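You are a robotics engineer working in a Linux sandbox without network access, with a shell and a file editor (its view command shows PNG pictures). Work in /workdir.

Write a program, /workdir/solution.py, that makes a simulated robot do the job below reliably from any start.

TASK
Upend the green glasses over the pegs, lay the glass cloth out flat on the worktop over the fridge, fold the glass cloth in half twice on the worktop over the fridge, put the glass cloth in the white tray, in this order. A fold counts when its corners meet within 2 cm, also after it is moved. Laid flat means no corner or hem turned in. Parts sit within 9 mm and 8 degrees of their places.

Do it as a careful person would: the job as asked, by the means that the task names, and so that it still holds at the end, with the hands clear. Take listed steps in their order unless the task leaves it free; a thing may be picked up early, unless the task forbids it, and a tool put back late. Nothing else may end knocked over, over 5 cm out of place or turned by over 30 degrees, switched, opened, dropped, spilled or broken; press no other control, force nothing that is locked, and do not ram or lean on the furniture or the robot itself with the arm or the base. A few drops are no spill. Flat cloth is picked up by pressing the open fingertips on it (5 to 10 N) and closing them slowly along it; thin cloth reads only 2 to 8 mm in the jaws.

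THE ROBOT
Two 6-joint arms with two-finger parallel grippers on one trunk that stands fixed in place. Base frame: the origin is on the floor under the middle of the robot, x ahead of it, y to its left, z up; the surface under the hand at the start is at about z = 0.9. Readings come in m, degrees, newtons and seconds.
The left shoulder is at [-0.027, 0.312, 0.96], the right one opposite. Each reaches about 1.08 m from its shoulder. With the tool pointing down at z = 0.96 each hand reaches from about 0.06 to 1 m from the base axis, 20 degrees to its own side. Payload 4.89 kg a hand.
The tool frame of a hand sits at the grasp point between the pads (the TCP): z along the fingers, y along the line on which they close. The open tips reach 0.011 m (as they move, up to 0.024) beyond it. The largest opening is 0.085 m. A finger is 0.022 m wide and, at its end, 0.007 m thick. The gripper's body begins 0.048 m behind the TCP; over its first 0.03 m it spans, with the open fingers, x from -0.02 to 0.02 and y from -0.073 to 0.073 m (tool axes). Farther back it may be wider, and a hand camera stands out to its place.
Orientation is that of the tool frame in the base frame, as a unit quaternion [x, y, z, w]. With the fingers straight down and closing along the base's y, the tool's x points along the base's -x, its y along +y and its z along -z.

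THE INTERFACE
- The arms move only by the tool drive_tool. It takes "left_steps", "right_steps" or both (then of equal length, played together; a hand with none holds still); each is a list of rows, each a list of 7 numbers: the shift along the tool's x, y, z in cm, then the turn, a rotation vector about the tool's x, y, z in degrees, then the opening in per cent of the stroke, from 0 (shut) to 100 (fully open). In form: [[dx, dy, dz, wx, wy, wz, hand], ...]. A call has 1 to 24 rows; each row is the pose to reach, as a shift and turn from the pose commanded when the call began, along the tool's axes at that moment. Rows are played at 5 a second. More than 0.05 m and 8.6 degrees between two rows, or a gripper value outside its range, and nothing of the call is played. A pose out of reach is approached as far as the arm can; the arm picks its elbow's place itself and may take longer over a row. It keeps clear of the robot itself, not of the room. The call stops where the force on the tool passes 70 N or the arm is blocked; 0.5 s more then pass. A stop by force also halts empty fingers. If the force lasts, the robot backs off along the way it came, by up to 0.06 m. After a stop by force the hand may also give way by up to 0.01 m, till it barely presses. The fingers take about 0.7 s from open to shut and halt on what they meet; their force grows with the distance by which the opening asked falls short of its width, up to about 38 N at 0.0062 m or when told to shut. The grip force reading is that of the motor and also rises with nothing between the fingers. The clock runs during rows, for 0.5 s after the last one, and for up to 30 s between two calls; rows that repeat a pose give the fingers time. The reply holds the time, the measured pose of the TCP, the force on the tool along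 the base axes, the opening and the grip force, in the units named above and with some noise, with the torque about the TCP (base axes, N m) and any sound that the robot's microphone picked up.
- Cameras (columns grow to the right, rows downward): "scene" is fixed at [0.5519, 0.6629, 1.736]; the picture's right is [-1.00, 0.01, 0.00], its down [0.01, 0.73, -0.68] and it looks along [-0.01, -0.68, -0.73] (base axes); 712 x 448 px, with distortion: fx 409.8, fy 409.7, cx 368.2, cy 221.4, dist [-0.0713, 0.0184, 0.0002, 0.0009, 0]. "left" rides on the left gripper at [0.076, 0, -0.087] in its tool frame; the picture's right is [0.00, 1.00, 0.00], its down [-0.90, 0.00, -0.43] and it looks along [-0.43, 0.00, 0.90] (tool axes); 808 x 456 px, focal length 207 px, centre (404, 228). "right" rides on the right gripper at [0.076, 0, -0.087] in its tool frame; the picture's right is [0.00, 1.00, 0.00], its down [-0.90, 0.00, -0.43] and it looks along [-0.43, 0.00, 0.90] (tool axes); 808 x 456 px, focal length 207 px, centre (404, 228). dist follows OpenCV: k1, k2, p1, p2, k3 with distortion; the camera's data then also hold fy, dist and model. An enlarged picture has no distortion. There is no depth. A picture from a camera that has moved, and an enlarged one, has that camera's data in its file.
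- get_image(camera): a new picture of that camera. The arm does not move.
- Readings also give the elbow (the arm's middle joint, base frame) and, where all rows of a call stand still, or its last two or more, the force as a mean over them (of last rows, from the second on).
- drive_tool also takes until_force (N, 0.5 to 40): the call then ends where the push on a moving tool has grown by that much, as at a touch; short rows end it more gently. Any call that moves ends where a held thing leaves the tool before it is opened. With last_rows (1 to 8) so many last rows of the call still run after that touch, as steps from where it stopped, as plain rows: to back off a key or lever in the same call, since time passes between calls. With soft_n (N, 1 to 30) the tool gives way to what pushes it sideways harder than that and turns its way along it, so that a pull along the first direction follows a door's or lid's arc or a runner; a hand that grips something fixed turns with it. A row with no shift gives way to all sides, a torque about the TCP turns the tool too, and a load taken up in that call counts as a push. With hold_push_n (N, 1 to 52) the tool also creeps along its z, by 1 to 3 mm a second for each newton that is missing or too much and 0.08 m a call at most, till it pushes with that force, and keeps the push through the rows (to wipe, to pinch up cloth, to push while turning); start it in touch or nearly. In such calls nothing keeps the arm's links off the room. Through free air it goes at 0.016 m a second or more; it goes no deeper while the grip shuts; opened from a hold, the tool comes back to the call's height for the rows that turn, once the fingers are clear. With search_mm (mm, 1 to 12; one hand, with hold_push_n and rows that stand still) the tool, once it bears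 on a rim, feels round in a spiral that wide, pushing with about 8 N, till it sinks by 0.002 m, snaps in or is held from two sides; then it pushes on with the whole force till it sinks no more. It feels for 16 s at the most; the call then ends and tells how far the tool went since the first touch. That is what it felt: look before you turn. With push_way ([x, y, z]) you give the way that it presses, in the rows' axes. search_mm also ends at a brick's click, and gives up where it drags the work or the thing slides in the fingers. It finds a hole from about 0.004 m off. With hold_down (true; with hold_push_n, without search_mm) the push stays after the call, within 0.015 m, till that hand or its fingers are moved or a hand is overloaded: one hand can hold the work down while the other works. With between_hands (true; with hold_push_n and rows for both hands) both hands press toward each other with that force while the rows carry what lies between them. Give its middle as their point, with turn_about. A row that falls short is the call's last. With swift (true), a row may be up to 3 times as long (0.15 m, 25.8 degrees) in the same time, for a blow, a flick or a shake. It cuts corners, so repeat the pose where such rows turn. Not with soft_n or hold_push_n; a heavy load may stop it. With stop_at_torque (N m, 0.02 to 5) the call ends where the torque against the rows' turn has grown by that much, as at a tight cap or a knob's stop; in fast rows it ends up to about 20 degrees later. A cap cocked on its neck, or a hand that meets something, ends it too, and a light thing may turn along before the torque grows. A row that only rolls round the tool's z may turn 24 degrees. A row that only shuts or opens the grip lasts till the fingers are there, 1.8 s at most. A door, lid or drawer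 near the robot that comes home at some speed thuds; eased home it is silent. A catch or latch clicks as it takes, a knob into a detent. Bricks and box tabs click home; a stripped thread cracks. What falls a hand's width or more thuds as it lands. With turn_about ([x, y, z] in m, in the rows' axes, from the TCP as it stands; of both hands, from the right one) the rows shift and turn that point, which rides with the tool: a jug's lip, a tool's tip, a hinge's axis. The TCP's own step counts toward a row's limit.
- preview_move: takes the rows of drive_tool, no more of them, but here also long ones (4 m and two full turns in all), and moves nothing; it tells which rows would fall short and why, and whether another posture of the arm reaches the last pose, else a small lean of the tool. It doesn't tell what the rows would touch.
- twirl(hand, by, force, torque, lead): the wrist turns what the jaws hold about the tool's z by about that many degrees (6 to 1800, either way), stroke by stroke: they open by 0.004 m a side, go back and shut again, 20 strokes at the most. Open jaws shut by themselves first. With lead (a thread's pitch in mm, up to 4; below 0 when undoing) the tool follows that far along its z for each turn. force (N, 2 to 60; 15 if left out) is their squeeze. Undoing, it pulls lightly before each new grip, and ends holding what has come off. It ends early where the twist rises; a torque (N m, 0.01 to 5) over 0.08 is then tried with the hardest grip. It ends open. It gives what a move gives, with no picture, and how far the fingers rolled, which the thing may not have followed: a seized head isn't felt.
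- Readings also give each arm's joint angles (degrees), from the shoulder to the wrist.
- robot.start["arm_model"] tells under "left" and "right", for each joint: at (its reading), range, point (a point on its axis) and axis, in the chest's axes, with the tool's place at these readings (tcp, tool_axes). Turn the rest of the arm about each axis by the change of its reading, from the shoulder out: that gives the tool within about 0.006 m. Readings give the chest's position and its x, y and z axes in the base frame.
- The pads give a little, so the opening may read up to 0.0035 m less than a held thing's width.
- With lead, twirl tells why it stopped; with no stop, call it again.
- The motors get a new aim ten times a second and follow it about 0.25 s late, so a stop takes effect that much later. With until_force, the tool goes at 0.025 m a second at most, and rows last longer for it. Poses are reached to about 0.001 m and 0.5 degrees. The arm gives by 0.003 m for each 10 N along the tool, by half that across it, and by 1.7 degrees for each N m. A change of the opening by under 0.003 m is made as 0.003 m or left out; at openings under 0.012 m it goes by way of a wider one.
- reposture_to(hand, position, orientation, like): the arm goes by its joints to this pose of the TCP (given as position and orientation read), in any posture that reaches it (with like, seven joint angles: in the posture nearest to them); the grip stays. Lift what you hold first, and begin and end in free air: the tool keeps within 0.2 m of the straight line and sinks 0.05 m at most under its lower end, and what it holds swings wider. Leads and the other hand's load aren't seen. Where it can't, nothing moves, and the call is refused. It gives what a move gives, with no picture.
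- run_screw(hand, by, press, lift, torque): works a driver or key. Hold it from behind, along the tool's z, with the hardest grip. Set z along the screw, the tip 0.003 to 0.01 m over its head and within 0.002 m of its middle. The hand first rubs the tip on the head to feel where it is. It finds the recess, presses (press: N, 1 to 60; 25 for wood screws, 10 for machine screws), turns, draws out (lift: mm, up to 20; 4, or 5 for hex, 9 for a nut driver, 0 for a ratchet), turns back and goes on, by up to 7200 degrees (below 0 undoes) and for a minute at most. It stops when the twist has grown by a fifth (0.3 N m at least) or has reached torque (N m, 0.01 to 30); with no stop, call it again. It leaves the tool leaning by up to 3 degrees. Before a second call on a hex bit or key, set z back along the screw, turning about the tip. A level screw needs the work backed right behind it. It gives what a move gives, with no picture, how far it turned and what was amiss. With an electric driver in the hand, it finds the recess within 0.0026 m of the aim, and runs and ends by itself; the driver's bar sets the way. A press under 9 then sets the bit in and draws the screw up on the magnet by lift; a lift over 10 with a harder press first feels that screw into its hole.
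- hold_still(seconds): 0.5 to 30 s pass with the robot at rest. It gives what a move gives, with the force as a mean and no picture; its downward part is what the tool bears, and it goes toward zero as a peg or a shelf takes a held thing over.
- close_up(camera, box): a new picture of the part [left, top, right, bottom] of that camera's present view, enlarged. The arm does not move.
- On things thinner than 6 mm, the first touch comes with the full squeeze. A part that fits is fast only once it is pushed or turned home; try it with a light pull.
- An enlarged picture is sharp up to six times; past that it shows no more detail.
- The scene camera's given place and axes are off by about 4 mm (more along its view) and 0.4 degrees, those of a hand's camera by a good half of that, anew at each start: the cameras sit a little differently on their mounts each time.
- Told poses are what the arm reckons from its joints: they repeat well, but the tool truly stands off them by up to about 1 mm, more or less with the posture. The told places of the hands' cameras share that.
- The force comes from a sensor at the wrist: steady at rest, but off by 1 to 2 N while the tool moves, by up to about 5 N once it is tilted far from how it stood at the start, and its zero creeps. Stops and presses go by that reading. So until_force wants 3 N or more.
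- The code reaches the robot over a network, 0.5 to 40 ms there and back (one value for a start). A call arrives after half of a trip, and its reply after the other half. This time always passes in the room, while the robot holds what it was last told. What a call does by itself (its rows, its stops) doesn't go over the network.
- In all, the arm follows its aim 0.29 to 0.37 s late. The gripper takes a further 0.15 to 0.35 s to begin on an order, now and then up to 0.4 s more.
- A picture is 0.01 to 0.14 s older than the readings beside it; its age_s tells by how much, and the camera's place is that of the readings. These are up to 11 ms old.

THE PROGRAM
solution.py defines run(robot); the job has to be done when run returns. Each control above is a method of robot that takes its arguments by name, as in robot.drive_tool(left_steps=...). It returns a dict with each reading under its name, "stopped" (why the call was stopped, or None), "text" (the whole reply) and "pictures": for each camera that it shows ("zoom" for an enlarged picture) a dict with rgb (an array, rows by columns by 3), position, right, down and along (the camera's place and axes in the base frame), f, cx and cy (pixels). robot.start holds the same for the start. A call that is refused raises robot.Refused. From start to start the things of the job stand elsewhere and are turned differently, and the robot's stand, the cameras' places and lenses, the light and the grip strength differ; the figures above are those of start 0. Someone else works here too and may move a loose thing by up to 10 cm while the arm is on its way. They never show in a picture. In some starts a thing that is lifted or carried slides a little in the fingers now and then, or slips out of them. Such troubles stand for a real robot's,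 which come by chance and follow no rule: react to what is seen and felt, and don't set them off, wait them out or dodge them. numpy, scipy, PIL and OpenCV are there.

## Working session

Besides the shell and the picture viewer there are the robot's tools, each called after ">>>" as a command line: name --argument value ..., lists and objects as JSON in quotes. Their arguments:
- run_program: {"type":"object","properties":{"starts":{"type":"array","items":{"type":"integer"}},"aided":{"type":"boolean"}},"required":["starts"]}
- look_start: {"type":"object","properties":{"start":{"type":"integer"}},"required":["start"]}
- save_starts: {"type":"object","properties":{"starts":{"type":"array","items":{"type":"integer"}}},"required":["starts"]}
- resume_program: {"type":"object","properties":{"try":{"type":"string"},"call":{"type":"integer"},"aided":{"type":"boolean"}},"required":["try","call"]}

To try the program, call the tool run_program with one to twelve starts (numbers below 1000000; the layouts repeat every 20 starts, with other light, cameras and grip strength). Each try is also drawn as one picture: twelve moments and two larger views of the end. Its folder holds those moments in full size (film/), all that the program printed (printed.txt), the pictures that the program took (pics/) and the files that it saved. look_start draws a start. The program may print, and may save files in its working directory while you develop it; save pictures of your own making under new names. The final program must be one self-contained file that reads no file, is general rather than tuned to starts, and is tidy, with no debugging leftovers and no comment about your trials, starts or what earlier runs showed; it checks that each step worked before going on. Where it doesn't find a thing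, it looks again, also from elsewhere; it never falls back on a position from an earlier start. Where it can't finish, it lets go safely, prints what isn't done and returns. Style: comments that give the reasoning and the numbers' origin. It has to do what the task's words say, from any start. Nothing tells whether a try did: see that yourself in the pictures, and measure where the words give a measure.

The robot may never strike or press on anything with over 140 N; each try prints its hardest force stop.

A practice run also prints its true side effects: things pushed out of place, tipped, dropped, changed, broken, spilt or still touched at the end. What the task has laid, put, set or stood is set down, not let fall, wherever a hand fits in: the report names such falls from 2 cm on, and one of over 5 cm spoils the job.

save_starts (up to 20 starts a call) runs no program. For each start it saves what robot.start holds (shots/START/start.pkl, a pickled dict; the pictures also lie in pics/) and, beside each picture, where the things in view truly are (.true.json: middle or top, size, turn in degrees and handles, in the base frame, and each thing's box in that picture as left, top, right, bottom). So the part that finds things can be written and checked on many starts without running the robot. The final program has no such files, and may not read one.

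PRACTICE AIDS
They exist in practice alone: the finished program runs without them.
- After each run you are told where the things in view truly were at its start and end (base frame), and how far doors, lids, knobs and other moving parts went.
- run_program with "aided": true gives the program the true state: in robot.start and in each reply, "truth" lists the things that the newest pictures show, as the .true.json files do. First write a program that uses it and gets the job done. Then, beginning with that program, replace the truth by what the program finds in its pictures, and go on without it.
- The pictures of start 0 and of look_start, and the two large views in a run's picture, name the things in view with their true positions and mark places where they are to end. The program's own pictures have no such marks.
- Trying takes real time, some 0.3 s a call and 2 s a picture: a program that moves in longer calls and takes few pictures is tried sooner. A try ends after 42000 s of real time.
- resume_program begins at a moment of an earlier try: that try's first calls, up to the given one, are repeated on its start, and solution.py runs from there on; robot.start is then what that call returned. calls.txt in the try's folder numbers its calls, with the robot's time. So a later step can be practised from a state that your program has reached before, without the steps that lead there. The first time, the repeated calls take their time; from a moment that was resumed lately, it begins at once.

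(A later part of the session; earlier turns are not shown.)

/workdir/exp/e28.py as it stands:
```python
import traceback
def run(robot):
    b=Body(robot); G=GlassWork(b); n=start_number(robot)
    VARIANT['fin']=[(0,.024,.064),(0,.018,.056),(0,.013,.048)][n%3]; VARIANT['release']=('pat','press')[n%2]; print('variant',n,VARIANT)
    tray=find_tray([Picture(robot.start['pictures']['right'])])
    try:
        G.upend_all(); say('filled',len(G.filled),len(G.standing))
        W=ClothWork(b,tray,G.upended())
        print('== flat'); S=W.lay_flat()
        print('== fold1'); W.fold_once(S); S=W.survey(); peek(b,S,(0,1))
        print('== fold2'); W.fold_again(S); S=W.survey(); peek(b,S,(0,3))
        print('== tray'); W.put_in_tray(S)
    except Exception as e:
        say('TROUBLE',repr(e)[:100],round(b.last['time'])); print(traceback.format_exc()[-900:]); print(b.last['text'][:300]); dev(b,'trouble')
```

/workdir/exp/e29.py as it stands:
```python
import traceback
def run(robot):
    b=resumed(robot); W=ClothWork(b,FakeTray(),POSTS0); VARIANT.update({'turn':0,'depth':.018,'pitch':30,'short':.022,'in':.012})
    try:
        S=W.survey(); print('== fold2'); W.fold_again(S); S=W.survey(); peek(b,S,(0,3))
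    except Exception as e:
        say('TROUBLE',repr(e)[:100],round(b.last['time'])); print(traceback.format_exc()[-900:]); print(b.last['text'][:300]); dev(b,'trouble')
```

View /workdir/v/a.png

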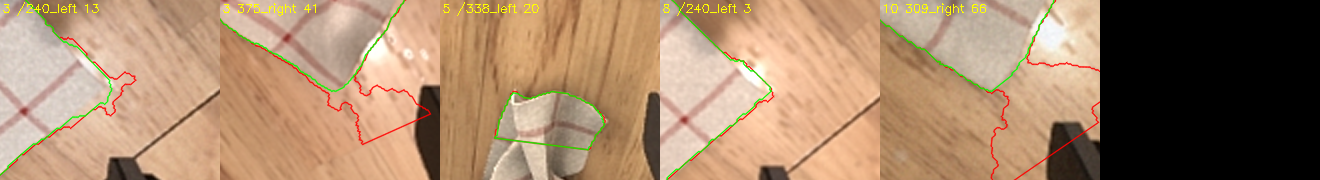

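```bash
cd /workdir && ls && wc -l src/*.py exp/dev.py exp/e28.py exp/e29.py && cat src/a_core.py
```

```text
__pycache__
exp
gl.py
lg.sh
m.sh
mk.sh
mont.py
pics
runs
shots
show.sh
solution.py
src
src_037
start0
t_a.py
t_c.py
t_corner.py
t_f.py
t_free.py
t_g.py
t_g2.py
t_gl.py
t_hand.py
t_l.py
t_m.py
t_p2.py
t_pair.py
t_plan.py
t_r.py
t_r2.py
t_s.py
t_sl.py
t_tab.py
t_tip.py
t_tray.py
t_two.py
t_v.py
tools.py
v
  360 src/a_core.py
   79 src/b_room.py
  267 src/c_sight.py
  192 src/d_glass.py
  450 src/e_cloth.py
   47 exp/dev.py
   14 exp/e28.py
    7 exp/e29.py
 1416 total
import functools
import itertools
import math

import cv2
import numpy as np
from scipy import ndimage, optimize
from scipy.spatial.transform import Rotation

SIDES = ("left", "right")
X, Y, Z = np.eye(3)
STROKE = 0.085
RING = np.array([(math.cos(a), math.sin(a)) for a in np.radians(np.arange(0, 360, 10))])


class Trouble(Exception):
    """A step that did not work."""


def unit(v):
    v = np.asarray(v, float)
    return v / (np.linalg.norm(v) + 1e-12)


def norm(v):
    return float(np.linalg.norm(v))


def at(xy, z):
    return np.array([xy[0], xy[1], z], float)


def heading(degrees):
    return np.array([math.cos(math.radians(degrees)), math.sin(math.radians(degrees)), 0.0])


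def bearing(v):
    return math.degrees(math.atan2(v[1], v[0]))


def wrapped(degrees):
    return (degrees + 180) % 360 - 180


def spin(axis, degrees):
    return Rotation.from_rotvec(unit(axis) * math.radians(degrees)).as_matrix()


def down(yaw=0.0, lean=0.0):
    """Tool axes with the fingers down, their tips leaning by `lean` toward the heading `yaw`.

    The jaws close level and across that heading; the camera is on the side away from it.
    """
    return spin(Z, yaw) @ spin(Y, -lean) @ np.diag([-1.0, 1.0, -1.0])


def turned(R, v):
    return np.einsum("...ij,...j->...i", R, v)


class Pose:
    """A place p and axes R (columns x, y, z), or a stack of them."""

    def __init__(self, p, R):
        self.p, self.R = np.array(p, float), np.array(R, float)

    def __matmul__(self, other):
        return Pose(self.p + turned(self.R, other.p), self.R @ other.R)

    def __getitem__(self, index):
        return Pose(self.p[index], self.R[index])

    def inverse(self):
        return Pose(-self.R.T @ self.p, self.R.T)

    def shifted(self, by):
        return Pose(self.p + by, self.R)

    def back(self, by):
        return Pose(self.p - by * self.R[..., 2], self.R)

    def turn_to(self, other):
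        return Rotation.from_matrix(np.swapaxes(self.R, -1, -2) @ other.R).as_rotvec()

    def toward(self, other, share):
        turn = Rotation.from_rotvec(self.turn_to(other) * share).as_matrix()
        return Pose(self.p + share * (other.p - self.p), self.R @ turn)


def stack(poses):
    return Pose([pose.p for pose in poses], [pose.R for pose in poses])


def tip(opening):
    """How far the fingertips reach beyond the TCP: they swing on 57 mm links, 11 mm open, 24 mm shut."""
    return math.sqrt(0.057 ** 2 - (opening / 2 - 0.0055) ** 2) - 0.0324


def fingertips_at(place, R, opening=0.0):
    """The pose of the TCP that puts the middle between the fingertips there."""
    return Pose(place - tip(opening) * R[:, 2], R)


def hand_balls(opening):
    """Balls (x, y, z, radius; tool axes) that cover a hand, after its outline in the other hand's camera."""
    end, half = tip(opening), opening / 2
    balls = [(0, 0, z, 0.042) for z in (-0.125, -0.16, -0.2, -0.24, -0.27)]          # body and wrist
    balls += [(0.083, 0, -0.1, 0.022), (0.055, 0, -0.113, 0.012)]                     # camera on its stalk
    for s in (-1, 1):
        balls += [(x, s * (half + 0.0065), end - z, 0.0075) for x in (-0.0045, 0.0045)
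                  for z in (0.006, 0.016, 0.026, 0.036)]                              # finger
        balls += [(x, s * (half + 0.003), end - 0.046, 0.01) for x in (-0.01, 0.01)]  # inner link
        knuckle, root = np.array([0, s * (half + 0.02), end - 0.05]), np.array([0, s * 0.06, end - 0.093])
        balls += [(*(knuckle + t * (root - knuckle)), 0.014) for t in (0, 0.33, 0.67, 1)]
        balls += [(0, s * 0.015, -0.068, 0.024), (0, s * 0.02, -0.09, 0.025)]         # palm
        balls += [(-0.043, s * 0.006, -0.097, 0.019)]                                 # box at the back
    return np.array(balls)


class Arm:
    """Kinematics of one arm, from the model that the robot tells; all of it works on stacks."""

    def __init__(self, model, chest):
        self.used = [i for i, axis in enumerate(model["axis"]) if norm(axis) > 0.5]
        self.zero = np.radians(model["at"])[self.used]
        self.limits = np.radians(model["range"])[self.used]
        self.axes = np.array([unit(chest.R @ model["axis"][i]) for i in self.used])
        self.points = np.array([chest.p + chest.R @ model["point"][i] for i in self.used])
        tool_axes = Rotation.from_matrix(np.array(model["tool_axes"]).T).as_matrix()
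        self.tool = chest @ Pose(model["tcp"], tool_axes)

    def forward(self, q):
        """The tool's pose, and each joint's point and axis, at the joint angles q (n by 6)."""
        link = Pose(np.zeros((len(q), 3)), np.tile(np.eye(3), (len(q), 1, 1)))
        points, axes = [], []
        for point, axis, angle in zip(self.points, self.axes, (q - self.zero).T):
            points.append(link.p + link.R @ point)
            axes.append(link.R @ axis)
            R = link.R @ Rotation.from_rotvec(angle[:, None] * axis).as_matrix()
            link = Pose(points[-1] - R @ point, R)
        return link @ self.tool, np.stack(points, 1), np.stack(axes, 1)

    def solve(self, pose, q):
        """Joint angles for the poses, by Newton's method from the nearby angles q, and which are sound.

        Sound means reached, 8 degrees inside the joints' ranges, and 15 degrees off the straight
        elbow and the straight wrist, where the arm would have to whip round.
        """
        for _ in range(12):
            tool, points, axes = self.forward(q)
            error = np.c_[pose.p - tool.p, turned(tool.R, tool.turn_to(pose))]
            reached = np.abs(error).max(1) < 5e-4
            if reached.all():
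                break
            Jt = np.concatenate([np.cross(axes, tool.p[:, None] - points), axes], 2)
            step = turned(Jt, np.linalg.solve(np.swapaxes(Jt, 1, 2) @ Jt + 1e-5 * np.eye(6), error[..., None])[..., 0])
            q = q + step * np.minimum(1.0, 0.4 / (np.abs(step).max(1, keepdims=True) + 1e-9))
        inside = np.minimum(q - self.limits[:, 0], self.limits[:, 1] - q).min(1) > math.radians(8)
        bent = (q[:, 2] > math.radians(15)) & (np.abs(np.sin(q[:, 4])) > math.sin(math.radians(15)))
        return q, reached & inside & bent

    def balls(self, q, opening):
        """Middles (n by m by 3) and radii of balls that cover the hand, the wrist and the forearm."""
        tool, points, _ = self.forward(q)
        hand = hand_balls(opening)
        elbow, wrist, side_wrist = points[:, 2], points[:, 3], points[:, 4]
        arm = [elbow + t * (wrist - elbow) for t in (0, 0.33, 0.67, 1)] + [(wrist + side_wrist) / 2, side_wrist]
        middles = tool.p[:, None] + np.einsum("nij,mj->nmi", tool.R, hand[:, :3])
        return np.concatenate([middles, np.stack(arm, 1)], 1), np.r_[hand[:, 3], 0.075, 0.05, 0.05, 0.06, 0.055, 0.06]

    def trace(self, legs, q, opening, steps=6):
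        """Follow straight legs from the angles q: whether each way is sound, its end angles and its balls."""
        count = len(legs[-1].p)
        q = np.tile(q, (count, 1)) if q.ndim == 1 else q
        here, sound, swept = self.forward(q)[0], np.ones(count, bool), []
        for goal in legs:
            for share in np.arange(1, steps + 1) / steps:
                q, good = self.solve(here.toward(goal, share), q)
                sound &= good
                swept.append(self.balls(q, opening))
            here = goal
        return sound, q, (np.concatenate([m for m, _ in swept], 1), np.concatenate([r for _, r in swept]))


class Picture:
    """A picture with its camera: from the room to pixels and back."""

    def __init__(self, data):
        self.rgb = np.ascontiguousarray(data["rgb"])
        self.p = np.array(data["position"], float)
        self.R = np.array([unit(data[k]) for k in ("right", "down", "along")]).T
        self.K = np.array([[data["f"], 0, data["cx"]], [0, data.get("fy", data["f"]), data["cy"]], [0, 0, 1.0]])
        self.dist = np.array(data.get("dist", np.zeros(5)), float)
        self.hidden = np.zeros(self.rgb.shape[:2], bool)

    def tones(self):
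        """Brightness, yellowness and redness as logarithms, so that shadows leave the last two alone."""
        red, green, blue = np.log(cv2.GaussianBlur(self.rgb.astype(np.float32), (0, 0), 0.8) + 4).transpose(2, 0, 1)
        return green, green - blue, red - green

    def hide(self, middles, radii):
        """Mark what lies behind these balls."""
        mask = self.hidden.astype(np.uint8)
        for middle, radius in zip(middles, radii):
            ray = middle - self.p
            side = unit(np.cross(ray, self.R[:, 0]))
            rim = middle + radius * (RING[:, :1] * side + RING[:, 1:] * unit(np.cross(ray, side)))
            if ((rim - self.p) @ self.R[:, 2]).min() > 0.005:
                cv2.fillConvexPoly(mask, np.round(self.pixels(rim)).astype(np.int32), 1)
        self.hidden = mask > 0

    def pixels(self, points):
        c = (np.asarray(points, float) - self.p) @ self.R
        depth = np.maximum(c[..., 2], 1e-3)
        x, y = c[..., 0] / depth, c[..., 1] / depth
        if self.dist.any():
            k1, k2, p1, p2, k3 = self.dist[:5]
            r2 = np.minimum(x * x + y * y, 2.0)
            k = 1 + r2 * (k1 + r2 * (k2 + r2 * k3))
            x, y = x * k + 2 * p1 * x * y + p2 * (r2 + 2 * x * x), y * k + p1 * (r2 + 2 * y * y) + 2 * p2 * x * y
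        return np.stack([x * self.K[0, 0] + self.K[0, 2], y * self.K[1, 1] + self.K[1, 2]], -1)

    def sample(self, image, xy, z):
        """A picture-sized image at a raster of places on the level z; NaN where they are not seen."""
        pixels = self.pixels(np.concatenate([xy, np.full(xy.shape[:2] + (1,), z)], -1)).astype(np.float32)
        image = np.where(self.hidden, np.nan, image).astype(np.float32)
        return cv2.remap(image, pixels[..., 0], pixels[..., 1], cv2.INTER_LINEAR, borderValue=np.nan)

    def rays(self, pixels):
        flat = cv2.undistortPoints(np.asarray(pixels, float).reshape(-1, 1, 2), self.K, self.dist).reshape(-1, 2)
        return np.c_[flat, np.ones(len(flat))] @ self.R.T

    def on_level(self, pixels, z):
        rays = self.rays(pixels)
        return self.p + rays * ((z - self.p[2]) / rays[:, 2:])


class Body:
    """The robot's controls in terms of poses in the base frame."""

    def __init__(self, robot):
        self.robot = robot
        self.last = robot.start
        chest = Pose(robot.start["chest position"], np.array(robot.start["chest axes"]).T)
        self.arms = {s: Arm(robot.start["arm_model"][s], chest) for s in SIDES}
        self.aim = {s: self.pose(s) for s in SIDES}
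        self.opening = {s: min(STROKE, self.width(s)) for s in SIDES}

    def pose(self, side):
        return Pose(self.last[side + "_position"], Rotation.from_quat(self.last[side + "_orientation"]).as_matrix())

    def fingertips(self, side):
        return self.pose(side).back(-tip(min(STROKE, self.width(side)))).p

    def joints(self, side):
        return np.radians(self.last[side + "_joint angles"])[self.arms[side].used]

    def width(self, side):
        return self.last[side + "_width"]

    def force(self, side):
        return np.array(self.last[side + "_contact_force"])

    def note(self, reply):
        self.last = {**self.last, **reply}
        return reply

    def rows(self, side, track):
        origin = self.aim[side]
        return [[*map(float, 100 * origin.R.T @ (pose.p - origin.p)), *map(float, np.degrees(origin.turn_to(pose))),
                 float(np.clip(100 * opening / STROKE, 0, 100))] for pose, opening in track]

    def play(self, tracks, **options):
        """Play rows of (pose, opening) for one or both hands; tells why it stopped, or None."""
        count = max(len(t) for t in tracks.values())
        for first in range(0, count, 24):
            rows, ends = {}, {}
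            for side, track in tracks.items():
                part = [track[min(i, len(track) - 1)] for i in range(first, min(first + 24, count))]
                rows[side + "_steps"], ends[side] = self.rows(side, part), part[-1]
            reply = self.note(self.robot.drive_tool(**rows, **options))
            stopped = reply["stopped"]
            for side, (pose, opening) in ends.items():
                now = self.pose(side)
                # A loaded arm gives by a few millimetres; more than this means that it fell short.
                short = norm(now.p - pose.p) > 0.012 or norm(now.turn_to(pose)) > math.radians(4)
                if short and not options:
                    stopped = stopped or "the %s hand fell short" % side
                self.opening[side] = opening
                self.aim[side] = now if stopped or options else pose
            if stopped:
                return stopped
        return None

    def tracks(self, ways, step=0.04, turn=7.5, settle=1):
        """Rows along straight legs through the given poses, the hands keeping pace leg by leg."""
        tracks = {s: [] for s in ways}
        here = {s: self.aim[s] for s in ways}
        for leg in range(max(len(w) for w in ways.values())):
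            goal = {s: w[min(leg, len(w) - 1)] for s, w in ways.items()}
            n = max(max(norm(goal[s].p - here[s].p) / step, math.degrees(norm(here[s].turn_to(goal[s]))) / turn)
                    for s in ways)
            n = max(1, math.ceil(n))
            for s in ways:
                tracks[s] += [(here[s].toward(goal[s], (i + 1) / n), self.opening[s]) for i in range(n)]
            here = goal
        return {s: t + t[-1:] * settle for s, t in tracks.items()}

    def go(self, step=0.04, turn=7.5, **ways):
        """A move that has to run to its end. It goes on when something drops from a hand: the caller checks its hold."""
        tracks = self.tracks({s: w if isinstance(w, list) else [w] for s, w in ways.items()}, step, turn)
        for _ in range(3):
            stopped = self.play(tracks)
            if not stopped:
                return
            if "left the tool" not in stopped:
                break
            off = [[norm(pose.p - self.aim[s].p) + 0.3 * norm(pose.turn_to(self.aim[s])) for pose, _ in track]
                   for s, track in tracks.items()]
            tracks = {s: track[np.sum(off, 0).argmin():] for s, track in tracks.items()}
        raise Trouble(stopped)

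    def in_reach(self, ways, opening):
        """The robot's own verdict on these ways; it also knows how near it lets its arms come to each other."""
        rows = {side + "_steps": self.rows(side, [(pose, opening) for pose in way]) for side, way in ways.items()}
        try:
            return "every row is in reach" in self.robot.preview_move(**rows)["text"]
        except self.robot.Refused:
            return False

    def room(self, ways, opening, posts):
        """The least gap between the arms, and from them to the walls and posts, on these ways; -1 if out of reach."""
        count, swept = max(map(len, ways.values())), []
        for side in SIDES:
            way = ways.get(side, [self.aim[side]])
            legs = [stack([way[min(i, len(way) - 1)]]) for i in range(count)]
            sound, _, (middles, radii) = self.arms[side].trace(legs, self.joints(side), opening, steps=4)
            if not sound[0]:
                return -1.0
            swept.append((middles.reshape(4 * count, -1, 3), radii.reshape(4 * count, -1)))
        (left, left_radii), (right, right_radii) = swept
        between = np.linalg.norm(left[:, :, None] - right[:, None], axis=-1) - left_radii[..., None] - right_radii[:, None]
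        return min([between.min()] + [wall_gap(balls).min() for balls in swept]
                   + [post_gap(balls, np.array(post), post[2]).min() for balls in swept for post in posts])

    def jaws(self, rows=3, **openings):
        return self.play({s: [(self.aim[s], w)] * rows for s, w in openings.items()})

    def look(self, side, box=None):
        """A picture from a hand's camera, enlarged if a box is given, with that hand masked out."""
        if box is None:
            data = self.note(self.robot.get_image(camera=side))["pictures"][side]
        else:
            data = self.note(self.robot.close_up(camera=side, box=[int(v) for v in box]))["pictures"]["zoom"]
        picture = Picture(data)
        if side in SIDES:
            hand, balls = self.pose(side), hand_balls(min(STROKE, self.width(side)))
            picture.hide(hand.p + balls[:, :3] @ hand.R.T, balls[:, 3] + 0.006)
        return picture
```

```bash
cd /workdir && cat src/e_cloth.py | sed -n 1,420p
```

```text
# The cloth, measured flat; and where it is worked on: on the worktop over the fridge (x 0.32 to 0.82,
# y -0.24 to 0.36), as far from the peg board's side as the reach of both hands allows.
CLOTH_LENGTH, CLOTH_WIDTH = 0.44, 0.32
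SPREAD_Y, FIRST_FOLD, SECOND_FOLD = 0.1, np.array([0.42, -0.04]), np.array([0.47, -0.03])
WORKTOP = Map((FRONT_EDGE + 0.005, 0.83), (-0.58, 0.39))
LOOKOUTS = {"left": Pose([0.57, 0.21, 1.26], down()), "right": Pose([0.56, -0.23, 1.25], down())}
SURVEY_BOXES = {"left": [104, 0, 604, 282], "right": [204, 0, 704, 282]}

# Two ways to take a corner, as (the hand's turn against the diagonal, depth along it, opening).
# Closed along the diagonal, the jaws raise a pleat from which the cloth hangs smooth, and which they can
# draw out again on the bare worktop. Closed across it, they fold the corner into a little fin and take
# all its layers; the tip stays at the fingers' edge, where it can be placed on other cloth.
PLEAT, FIN, PINCH_PUSH = (90, 0.04, 0.05), (0, 0.016, 0.054), 7
VARIANT = {"fin": FIN, "release": "press", "turn": 90, "depth": 0.018, "release2": "press"}  # dev
# Once let go and smoothed, the tip lies this far ahead of where the fingers stood, and this far outside.
FIN_AHEAD, FIN_OUTSIDE = 0.017, 0.008
# Empty jaws read 0. A fresh pinch under 1.4 mm has only the hem's rim and will not last.
HOLDS_CLOTH, GOOD_PINCH = 0.0008, 0.0014
LEFT_LEAN = 20


class Hem:
    """Two hands that hold the ends of an edge and move as one.

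    `line` is the heading from the right hand to the left one, `twists` are the hands' yaws against it.
    """

    def __init__(self, grips, twists, leans=None):
        across = grips["left"] - grips["right"]
        self.middle, self.half = (grips["left"] + grips["right"]) / 2, norm(across) / 2
        self.line = 90 + wrapped(bearing(across) - 90)
        self.twists, self.leans = twists, leans or dict.fromkeys(SIDES, 0.0)

    def poses(self, middle, height, line=90.0, tilt=0.0, half=None):
        """Both hands, with their fingertips this high over the worktop; `tilt` leans them forward for reach."""
        return {side: fingertips_at(at(middle, TABLE + height) + sign * (half or self.half) * heading(line),
                                    spin(Y, -tilt) @ down(line + self.twists[side], self.leans[side]))
                for side, sign in zip(SIDES, (1, -1))}


def by_side(stations):
    return {side: [station[side] for station in stations] for side in SIDES}


class ClothWork:
    """Spreads the cloth, folds it twice and lays it in the tray."""

    def __init__(self, body, tray, posts):
        self.body, self.tray, self.posts, self.last_held = body, tray, posts, []

    # Looking

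    def withdraw(self):
        """Both hands to their lookouts, each turning the way round that leaves the most room."""
        body, options = self.body, []
        for turns in itertools.product((0, 180), repeat=2):
            ways = {}
            for side, turn in zip(SIDES, turns):
                raised = body.aim[side].shifted(max(0.0, TABLE + 0.14 - body.aim[side].p[2]) * Z)
                halfway = raised.toward(LOOKOUTS[side], 0.5)
                ways[side] = [raised, Pose(halfway.p, spin(Z, turn) @ halfway.R), LOOKOUTS[side]]
            options.append((min(body.room(ways, 0.03, self.posts), 0.01) - sum(turns) * 1e-5, len(options), ways))
        body.opening.update(left=0.0, right=0.0)
        body.go(**max(options)[2])

    def survey(self):
        """Look at the worktop with both hands' cameras."""
        body = self.body
        self.withdraw()
        pictures = [body.look(side, SURVEY_BOXES[side]) for side in SIDES]
        outline = pale_outline(pictures, WORKTOP, self.tray.covers(WORKTOP.xy, 0.035))
        if outline is None:
            raise Trouble("the cloth is not in sight")
        sheet = Sheet(outline, pictures)
        dev_sheet(body, sheet)  # dev
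        return sheet

    def sharpened(self, corner, pictures, reach):
        """The corner with its tip as near pictures show it, or None if it is not within reach of its old place."""
        area = Map.around(corner.p + 0.02 * corner.inward, reach + 0.05)
        outline = pale_outline(pictures, area, self.tray.covers(area.xy, 0.012))
        if outline is None:
            return None
        seen = outline[np.argmin(outline @ corner.inward)]
        print("   tip", mm(corner.p), mm(seen))  # dev
        return corner.moved(seen) if norm(seen - corner.p) < reach else None

    # Gripping

    @staticmethod
    def approach(corner, yaw, grip):
        """Two places to look at a corner from, far enough apart to tell glare from cloth, and the way down on it."""
        _, depth, opening = grip
        return [fingertips_at(at(corner.p + inside * corner.inward, TABLE + height), down(yaw), opening)
                for inside, height in ((depth - 0.05, 0.14), (depth + 0.006, 0.085), (depth, 0.025), (depth, 0.006))]

    def pinch(self, corners, yaws, grip, first_reach=0.025):
        """Look at the corners from close by, then press the open fingers down and close them slowly."""
        body, opening = self.body, grip[2]
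        for reach in (first_reach, 0.05, 0.05):
            pictures = {side: [] for side in corners}
            body.opening.update(dict.fromkeys(corners, opening))
            for station in (0, 1):
                body.go(**{side: self.approach(corner, yaws[side], grip)[station] for side, corner in corners.items()})
                for side in corners:
                    pictures[side].insert(0, body.look(side))
            corners = {side: self.sharpened(corner, pictures[side], reach) for side, corner in corners.items()}
            if None in corners.values():
                raise Trouble("a corner of the cloth is not where it was")
            body.go(**{side: self.approach(corner, yaws[side], grip)[2:] for side, corner in corners.items()})
            self.work_jaws(corners, [opening] * 4 + [*np.arange(opening - 0.006, 0.011, -0.006), 0, 0], PINCH_PUSH)
            dev(body, "pinched")  # dev
            corners = {side: corner for side, corner in corners.items() if body.width(side) < GOOD_PINCH}
            if not corners:
                return
            self.work_jaws(corners, np.linspace(0.012, opening, 6), 3)
            body.go(**{side: body.aim[side].shifted(0.06 * Z) for side in corners})
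        raise Trouble("the fingers do not catch the cloth")

    def work_jaws(self, sides, openings, push=None):
        """Move the jaws while the fingertips stay at their height, or keep pressing with `push`."""
        body = self.body
        tracks = {side: [(body.aim[side].back(tip(opening) - tip(body.opening[side])), opening) for opening in openings]
                  for side in sides}
        stopped = body.play(tracks, **({"hold_push_n": push} if push else {}))
        if stopped:
            raise Trouble(stopped)

    def holds(self, side):
        return self.body.opening[side] == 0 and HOLDS_CLOTH < self.body.width(side) < 0.025

    def check_hold(self):
        if not all(map(self.holds, SIDES)):
            raise Trouble("the cloth is not in the fingers")

    def carry(self, stations, step=0.03):
        self.body.go(step=step, **by_side(stations))
        self.check_hold()

    def stretch(self, hem, middle, height, longest):
        """Part the hands till the edge pulls; ease it by the 4 mm that each hand runs on after that."""
        body = self.body
        body.play(body.tracks(by_side([hem.poses(middle, height, half=longest / 2)]), 0.003), until_force=3)
        self.check_hold()
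        hem.half = norm(body.fingertips("left") - body.fingertips("right")) / 2 - 0.004
        print("   span", round(2 * hem.half, 3), body.force("left"), body.force("right"))  # dev

    def let_go(self, opening=0.045):
        self.work_jaws(SIDES, np.linspace(0.012, opening, 5))
        self.body.go(step=0.025, **{side: self.body.aim[side].shifted(0.05 * Z) for side in SIDES})

    def smooth(self, places, yaws, height):
        """Spread the fins again: press lightly and open across them, which pulls the cloth neither way."""
        body = self.body
        body.opening.update(dict.fromkeys(places, 0.012))
        body.go(**{side: [fingertips_at(at(place, TABLE + up), down(yaws[side]), 0.012) for up in (0.065, 0.055, height)]
                   for side, place in places.items()})
        self.work_jaws(places, [0.012] * 4 + [*np.linspace(0.012, 0.056, 7)], 4)
        body.go(**{side: body.aim[side].shifted(0.06 * Z) for side in places})

    # Laying out flat

    def slide(self, sheet):
        """Press on the heap and draw it toward the worktop's middle: the corners that trail behind come open.

        Beyond about 0.24 m, half the cloth's diagonal, they would be drawn together again.
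        """
        body, way = self.body, unit(np.array([0.49, 0.04]) - sheet.middle)
        start = sheet.middle - 0.03 * way + (0.05, 0)
        R = down(90 + wrapped(2 * (bearing(way) - 90)) / 2)
        body.opening["right"] = STROKE
        body.go(left=Pose([0.45, 0.42, 1.22], down()),
                right=[fingertips_at(at(start, TABLE + up), R, STROKE) for up in (0.17, 0.025)])
        lengths = [0] * 7 + [*np.linspace(0.02, 0.24, 12), 0.24]
        body.play({"right": [(body.aim["right"].shifted(length * at(way, 0)), STROKE) for length in lengths]}, hold_push_n=3)

    def plan_hold(self, pairs, grip, hanging):
        """Of the ways to take a pair of corners and lift them to `hanging`, the best one that has room.

        pairs holds (merit, a, b), where a's first edge leads to b; `hanging(a, left_holds_a)` gives the
        place and height to lift to and a further merit, or None if that choice of hands will not do.
        """
        options = []
        for (merit, a, b), left_holds_a in itertools.product(pairs, (True, False)):
            goal = hanging(a, left_holds_a)
            for flips in itertools.product((0, 180), repeat=2) if goal else ():
                # With its camera outside the corner a hand sees the tip best.
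                options.append((merit + goal[2] - sum(flips) / 900, a, b, left_holds_a, flips, goal))
        for _, a, b, left_holds_a, flips, (middle, height, _) in sorted(options, key=lambda option: -option[0]):
            corners = dict(zip(SIDES, (a, b) if left_holds_a else (b, a)))
            yaws = {side: wrapped(corners[side].heading + grip[0] + flip) for side, flip in zip(SIDES, flips)}
            hem = Hem({side: corner.p + grip[1] * corner.inward for side, corner in corners.items()}, {})
            if abs(hem.line - 90) > 120 or hem.half < 0.09:
                continue
            for side, corner, back in zip(SIDES, corners.values(), (180, 0)):
                hem.twists[side] = yaws[side] - hem.line - wrapped(corner.edge(corner is a) + back - hem.line)
            rise = [hem.poses(hem.middle + share * (middle - hem.middle), up, hem.line + turn * (90 - hem.line))
                    for share, up, turn in ((0, 0.06, 0), (0.5, 0.45 * height, 0.1), (0.8, 0.72 * height, 0.55), (1, height, 1))]
            ways = {side: self.approach(corners[side], yaws[side], grip)[::3] + by_side(rise)[side] for side in SIDES}
            room = self.body.room(ways, grip[2], self.posts)
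            if room > 0.012 and self.body.in_reach(ways, grip[2]):
                print("   option", left_holds_a, flips, round(hem.line), round(room, 3))  # dev
                return corners, yaws, hem, rise, left_holds_a
        return None

    def spread(self, sheet):
        """Hang the cloth from two neighbouring corners and draw it down over the worktop. False if no two will do."""
        body, pairs, grip = self.body, [], PLEAT
        for a, b in itertools.permutations(sheet.corners, 2):
            way = unit(b.p - a.p)
            facing = heading(a.edge(True))[:2] @ way - heading(b.edge(False))[:2] @ way
            # Neighbours are mirror images of each other. A long edge leaves less to hang, and what
            # is still amiss lies along the edge that was not held last.
            near = norm(b.p - a.p) < 0.025 + (CLOTH_LENGTH if a.long_first else CLOTH_WIDTH)
            if near and facing > (1.85 if a.long_first == b.long_first else -0.5) and min(a.free, b.free) > 0.03:
                again = sum(norm(corner.p - place) < 0.06 for corner in (a, b) for place in self.last_held)
                pairs.append((facing + a.long_first + 40 * min(a.free, b.free, 0.06) - 0.7 * again, a, b))
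        plan = self.plan_hold(pairs, grip, lambda a, left_holds_a: (
            np.array([0.5, SPREAD_Y]), 0.36, -1.0 * (left_holds_a and not a.long_first)))
        if plan is None:
            return False
        corners, yaws, hem, rise, toward_robot = plan
        self.pinch(corners, yaws, grip)
        self.carry(rise)
        self.stretch(hem, (0.5, SPREAD_Y), 0.36, 0.56)
        dev(body, "hang")  # dev
        # The span tells which edge is held. A hem that lands curled under stays so, for cloth clings to
        # cloth; so it is first drawn along while it barely touches, and then laid down at 45 degrees.
        if 2 * hem.half < 0.31:
            toward_robot, y, stations = False, 0.06, ((0.25, 0.45, 0), (0.36, 0.37, 0), (0.68, 0.05, 8), (0.73, 0.007, 0))
        elif toward_robot:
            y, stations = SPREAD_Y, ((0.76, 0.32, 20), (0.66, 0.24, 10), (0.465, 0.05, 0), (0.41, 0.007, 0))
        else:
            y, stations = SPREAD_Y, ((0.27, 0.32, 0), (0.39, 0.24, 0), (0.585, 0.05, 0), (0.64, 0.007, 0))
        forward = -1 if toward_robot else 1
        outs = {side: unit([forward, sign, 0]) for side, sign in zip(SIDES, (1, -1))}
        way = [hem.poses((x, y), height, tilt=tilt) for x, height, tilt in stations]
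        # The tips land while the hands draw back a little, so that they point outward.
        self.carry(way[:-1] + [{side: way[-1][side].shifted(0.012 * Z) for side in SIDES}])
        self.carry([{side: way[-1][side].shifted(-0.016 * outs[side] - 0.004 * Z) for side in SIDES}], 0.006)
        dev(body, "laid")  # dev
        self.last_held = [body.fingertips(side)[:2] for side in SIDES]
        openings = [0.0] * 4 + [*np.linspace(0.012, grip[2], 8)] + [grip[2]] * 3
        shifts = [0.0] * 5 + [*np.linspace(0.004, grip[2] / 2 + 0.02, 9)] + [grip[2] / 2 + 0.02]
        body.play({side: [(body.aim[side].back(tip(opening) - tip(0)).shifted(shift * outs[side]), opening)
                          for opening, shift in zip(openings, shifts)] for side in SIDES}, hold_push_n=4)
        return True

    def draw_out(self, sheet):
        """Lift the cloth by one corner, or by its outermost point, and draw it across the worktop to bare others."""
        body = self.body
        rim = sheet.outline[np.argsort(-np.linalg.norm(sheet.outline - sheet.middle, axis=1))[::60]]
        for corner in sorted(sheet.corners, key=lambda corner: -corner.free) + [Corner(p, bearing(sheet.middle - p)) for p in rim]:
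            for (side, sign), flip in itertools.product(zip(SIDES, (1, -1)), (0, 180)):
                yaw, other = wrapped(corner.heading + flip), SIDES[sign > 0]
                end_yaw = wrapped(flip - 90 * sign)
                way = [fingertips_at(at(xy, TABLE + height), down(turn)) for xy, height, turn in (
                    (corner.p, 0.15, yaw), ((0.5, 0.04 - 0.1 * sign), 0.36, end_yaw), ((0.5, 0.04 + 0.26 * sign), 0.007, end_yaw))]
                aside = Pose([0.45, -0.45 * sign, 1.22], down())
                if body.room({side: self.approach(corner, yaw, FIN)[::3] + way, other: [aside]}, FIN[2], self.posts) > 0.012:
                    body.go(**{other: aside})
                    self.pinch({side: corner}, {side: yaw}, FIN)
                    body.go(**{side: way})
                    self.work_jaws([side], np.linspace(0.012, 0.045, 5))
                    return
        raise Trouble("the cloth is out of reach")

    def put_down(self):
        """After a mishap: lower whatever the hands still hold to the worktop, and let go."""
        body = self.body
        body.note(body.robot.hold_still(seconds=0.5))
        holding = [side for side in SIDES if self.holds(side)]
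        if holding:
            middle = np.mean([body.fingertips(side) for side in holding], 0)
            if middle[2] > TABLE + 0.04:
                # Drawn along while it sinks, the cloth lands stretched out and not in a heap.
                shift = at((0.68 if middle[0] < 0.55 else 0.4, np.clip(middle[1], -0.05, 0.2)), TABLE + 0.012) - middle
                body.play(body.tracks({side: [body.aim[side].shifted(shift * (1, 1, side in holding))] for side in SIDES}))
            body.jaws(**dict.fromkeys(holding, 0.04))

    def lay_flat(self):
        for _ in range(7):
            sheet = self.survey()
            if sheet.is_flat():
                return sheet
            try:
                if sheet.middle[1] < -0.2:
                    self.slide(sheet)
                elif not self.spread(sheet):
                    self.draw_out(sheet)
            except Trouble as trouble:
                print("   mishap", trouble)  # dev
                self.put_down()
        raise Trouble("the cloth does not come flat")

    # Folding

    def lay_lower_half(self, hem, length, forward, line, goal):
        """Lay the hanging cloth's lower half with its end at `goal`; gives its corners as they lie there.

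        The end is drawn along while it barely touches, for a corner that lands curled under stays so.
        """
        body, drop = self.body, length - 0.02
        for _ in range(3):
            self.carry([hem.poses(goal + 0.08 * forward, drop + 0.02, line)])
            dev(body, "hang")  # dev
            self.carry([hem.poses(goal - back * forward, up, line) for back, up in (
                (0.115, drop - 0.07), (length / 2 + 0.05, length / 2 - 0.03), (length / 2 - 0.01, length / 2 - 0.01))], 0.025)
            dev(body, "laid")  # dev
            lying = {}
            for side, sign in zip(SIDES, (1, -1)):
                outward = sign * heading(line)[:2]
                guess = Corner(goal + (hem.half + 0.015) * outward, bearing(-forward - outward))
                lying[side] = self.sharpened(guess, [body.look(side)], 0.07) or guess
            across = lying["left"].p - lying["right"].p
            if norm(across) > 2 * hem.half + 0.005 and abs(across @ forward) < 0.035:
                break
        return lying

    def fold(self, hem, length, out, goal, height, guides):
        """Fold the hanging cloth without turning the held corners over.

        Its lower half is laid away from `goal`, against the heading `out`; then the hands come back over
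        it and set their corners on those that lie there, as the hands' cameras show them.
        """
        body, line, forward = self.body, 90 if abs(out) == 180 else 180, heading(out)[:2]
        lying, pictures = self.lay_lower_half(hem, length, forward, line, goal), {side: [] for side in SIDES}

        def over(back, up):
            across = lying["left"].p - lying["right"].p
            half = min(hem.half, norm(across) / 2 - FIN_OUTSIDE)
            middle = np.mean([lying[side].p - sign * (half + FIN_OUTSIDE) * unit(across)
                              for side, sign in zip(SIDES, (1, -1)) if side in guides], 0)
            return hem.poses(middle - (back + FIN_AHEAD) * forward, up, line + wrapped(bearing(across) - line), half=half)

        # On the way back the upper half gets 2 cm of slack, which the crease's round takes up.
        for stations, reach in ((((length / 2 - 0.05, length / 2 - 0.02), (0.04, 0.065)), 0.04), (((0.01, 0.032),), 0.02)):
            self.carry([over(*station) for station in stations], 0.02)
            dev(body, "back")  # dev
            for side in SIDES:
                pictures[side].insert(0, body.look(side))
                lying[side] = self.sharpened(lying[side], pictures[side], reach) or lying[side]
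        self.carry([over(0.001, 0.02), over(0, height)], 0.02)
        dev(body, "down", SIDES)  # dev
        places = {side: body.fingertips(side)[:2] for side in SIDES}
        if VARIANT["release"] == "press":
            self.work_jaws(SIDES, [0.0] * 4 + [*np.linspace(0.012, 0.05, 7)], 4)
            body.go(step=0.025, **{side: body.aim[side].shifted(0.06 * Z) for side in SIDES})
        else:
            self.let_go()
        dev(body, "released", SIDES)  # dev
        return places

    def fold_once(self, sheet):
        """Short edge on short edge, with the corners toward the robot."""
        ends, grip = sheet.ends, VARIANT["fin"]
        pairs = [(0.0, ends[i], ends[(i + 1) % 4]) for i in np.argsort(sheet.sides)[:2]]
        plan = self.plan_hold(pairs, grip, lambda a, left_holds_a: (FIRST_FOLD, CLOTH_LENGTH, 0.0) if left_holds_a else None)
        if plan is None:
            raise Trouble("the cloth's corners are out of reach")
        corners, yaws, hem, rise, _ = plan
        self.pinch(corners, yaws, grip)
        self.carry(rise)
        self.stretch(hem, FIRST_FOLD, CLOTH_LENGTH, CLOTH_WIDTH + 0.02)
        places = self.fold(hem, CLOTH_LENGTH, 180, FIRST_FOLD, 0.008, SIDES)
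        if VARIANT["release"] == "pat":  # dev
            self.smooth(places, {side: 90 + hem.twists[side] for side in SIDES}, 0.01)

    def take_end(self, near, far, depth, flip):
        """Take an end of the folded cloth: its loose corners with the left hand, its crease with the right.

        The hands are only 0.19 m apart, so the left one grips first and then leans out of the way.
        """
        body, grip = self.body, (0, depth, 0.03 + 1.4 * depth)
        yaws = {"left": near.heading, "right": wrapped(far.heading + flip)}
        body.go(right=Pose([0.6, -0.36, 1.22], down(yaws["right"])))
        self.pinch({"left": near}, yaws, grip)
        body.go(left=fingertips_at(body.fingertips("left") + 0.008 * Z, down(yaws["left"], LEFT_LEAN)))
        self.pinch({"right": far}, yaws, grip, 0.05)
        return yaws

    def fold_again(self, sheet):
        """The right end over the top onto the left one; hung up, the lower corners would fall apart."""
        body, lying = self.body, sheet.ends[0]
        self.take_end(sheet.ends[1], sheet.ends[2], VARIANT["depth"], 0)
        start, pictures = body.fingertips("left")[:2], []
        span = norm(body.fingertips("right")[:2] - start)
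        forward, aside = heading(sheet.yaw + 90)[:2], heading(sheet.yaw)[:2]
        length = (lying.p - start) @ forward

        def over(back, up, pitch, more=0.0):
            end = lying.p - VARIANT["short"] * forward + VARIANT["in"] * aside
            place = start + (1 - back / length) * (end - start)
            return {side: fingertips_at(at(place + across * aside, TABLE + up),
                                        spin(Y, -roll) @ down(sheet.yaw + 90 + turn * VARIANT["turn"], -pitch))
                    for side, across, roll, turn in (("left", -more / 2, 14, -1), ("right", span + more / 2, 0, 1))}

        pitch = VARIANT["pitch"]
        self.carry([over(length - 0.03, 0.045, 0)], 0.02)
        self.carry([over(length / 2 + 0.03, length / 2 - 0.02, 0)], 0.02)
        body.play(body.tracks(by_side([over(length / 2 + 0.03, length / 2 - 0.02, 0, 0.06)]), 0.003), until_force=3)
        span = norm(body.fingertips("right") - body.fingertips("left")) - 0.008
        dev(body, "lifted")  # dev
        for stations, reach in ((((length / 2 - 0.02, length / 2 - 0.015, 0), (0.06, 0.07, 0)), 0.04), (((0.02, 0.035, pitch / 2),), 0.02)):
            self.carry([over(*station) for station in stations], 0.02)
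            dev(body, "back")  # dev
            pictures.insert(0, body.look("left"))
            lying = self.sharpened(lying, pictures, reach) or lying
        self.carry([over(0, 0.017, pitch)], 0.02)
        dev(body, "down", ["left"])  # dev
        self.let_go()
        dev(body, "released", ["left"])  # dev
        body.go(right=[body.aim["right"].shifted(0.1 * Z), Pose([0.6, -0.25, 1.22], down(45))])

    # Into the tray

    def put_in_tray(self, sheet):
        """Carry the packet by its open edge, so that its corners stay together, and lay it in from the wall's side.
```

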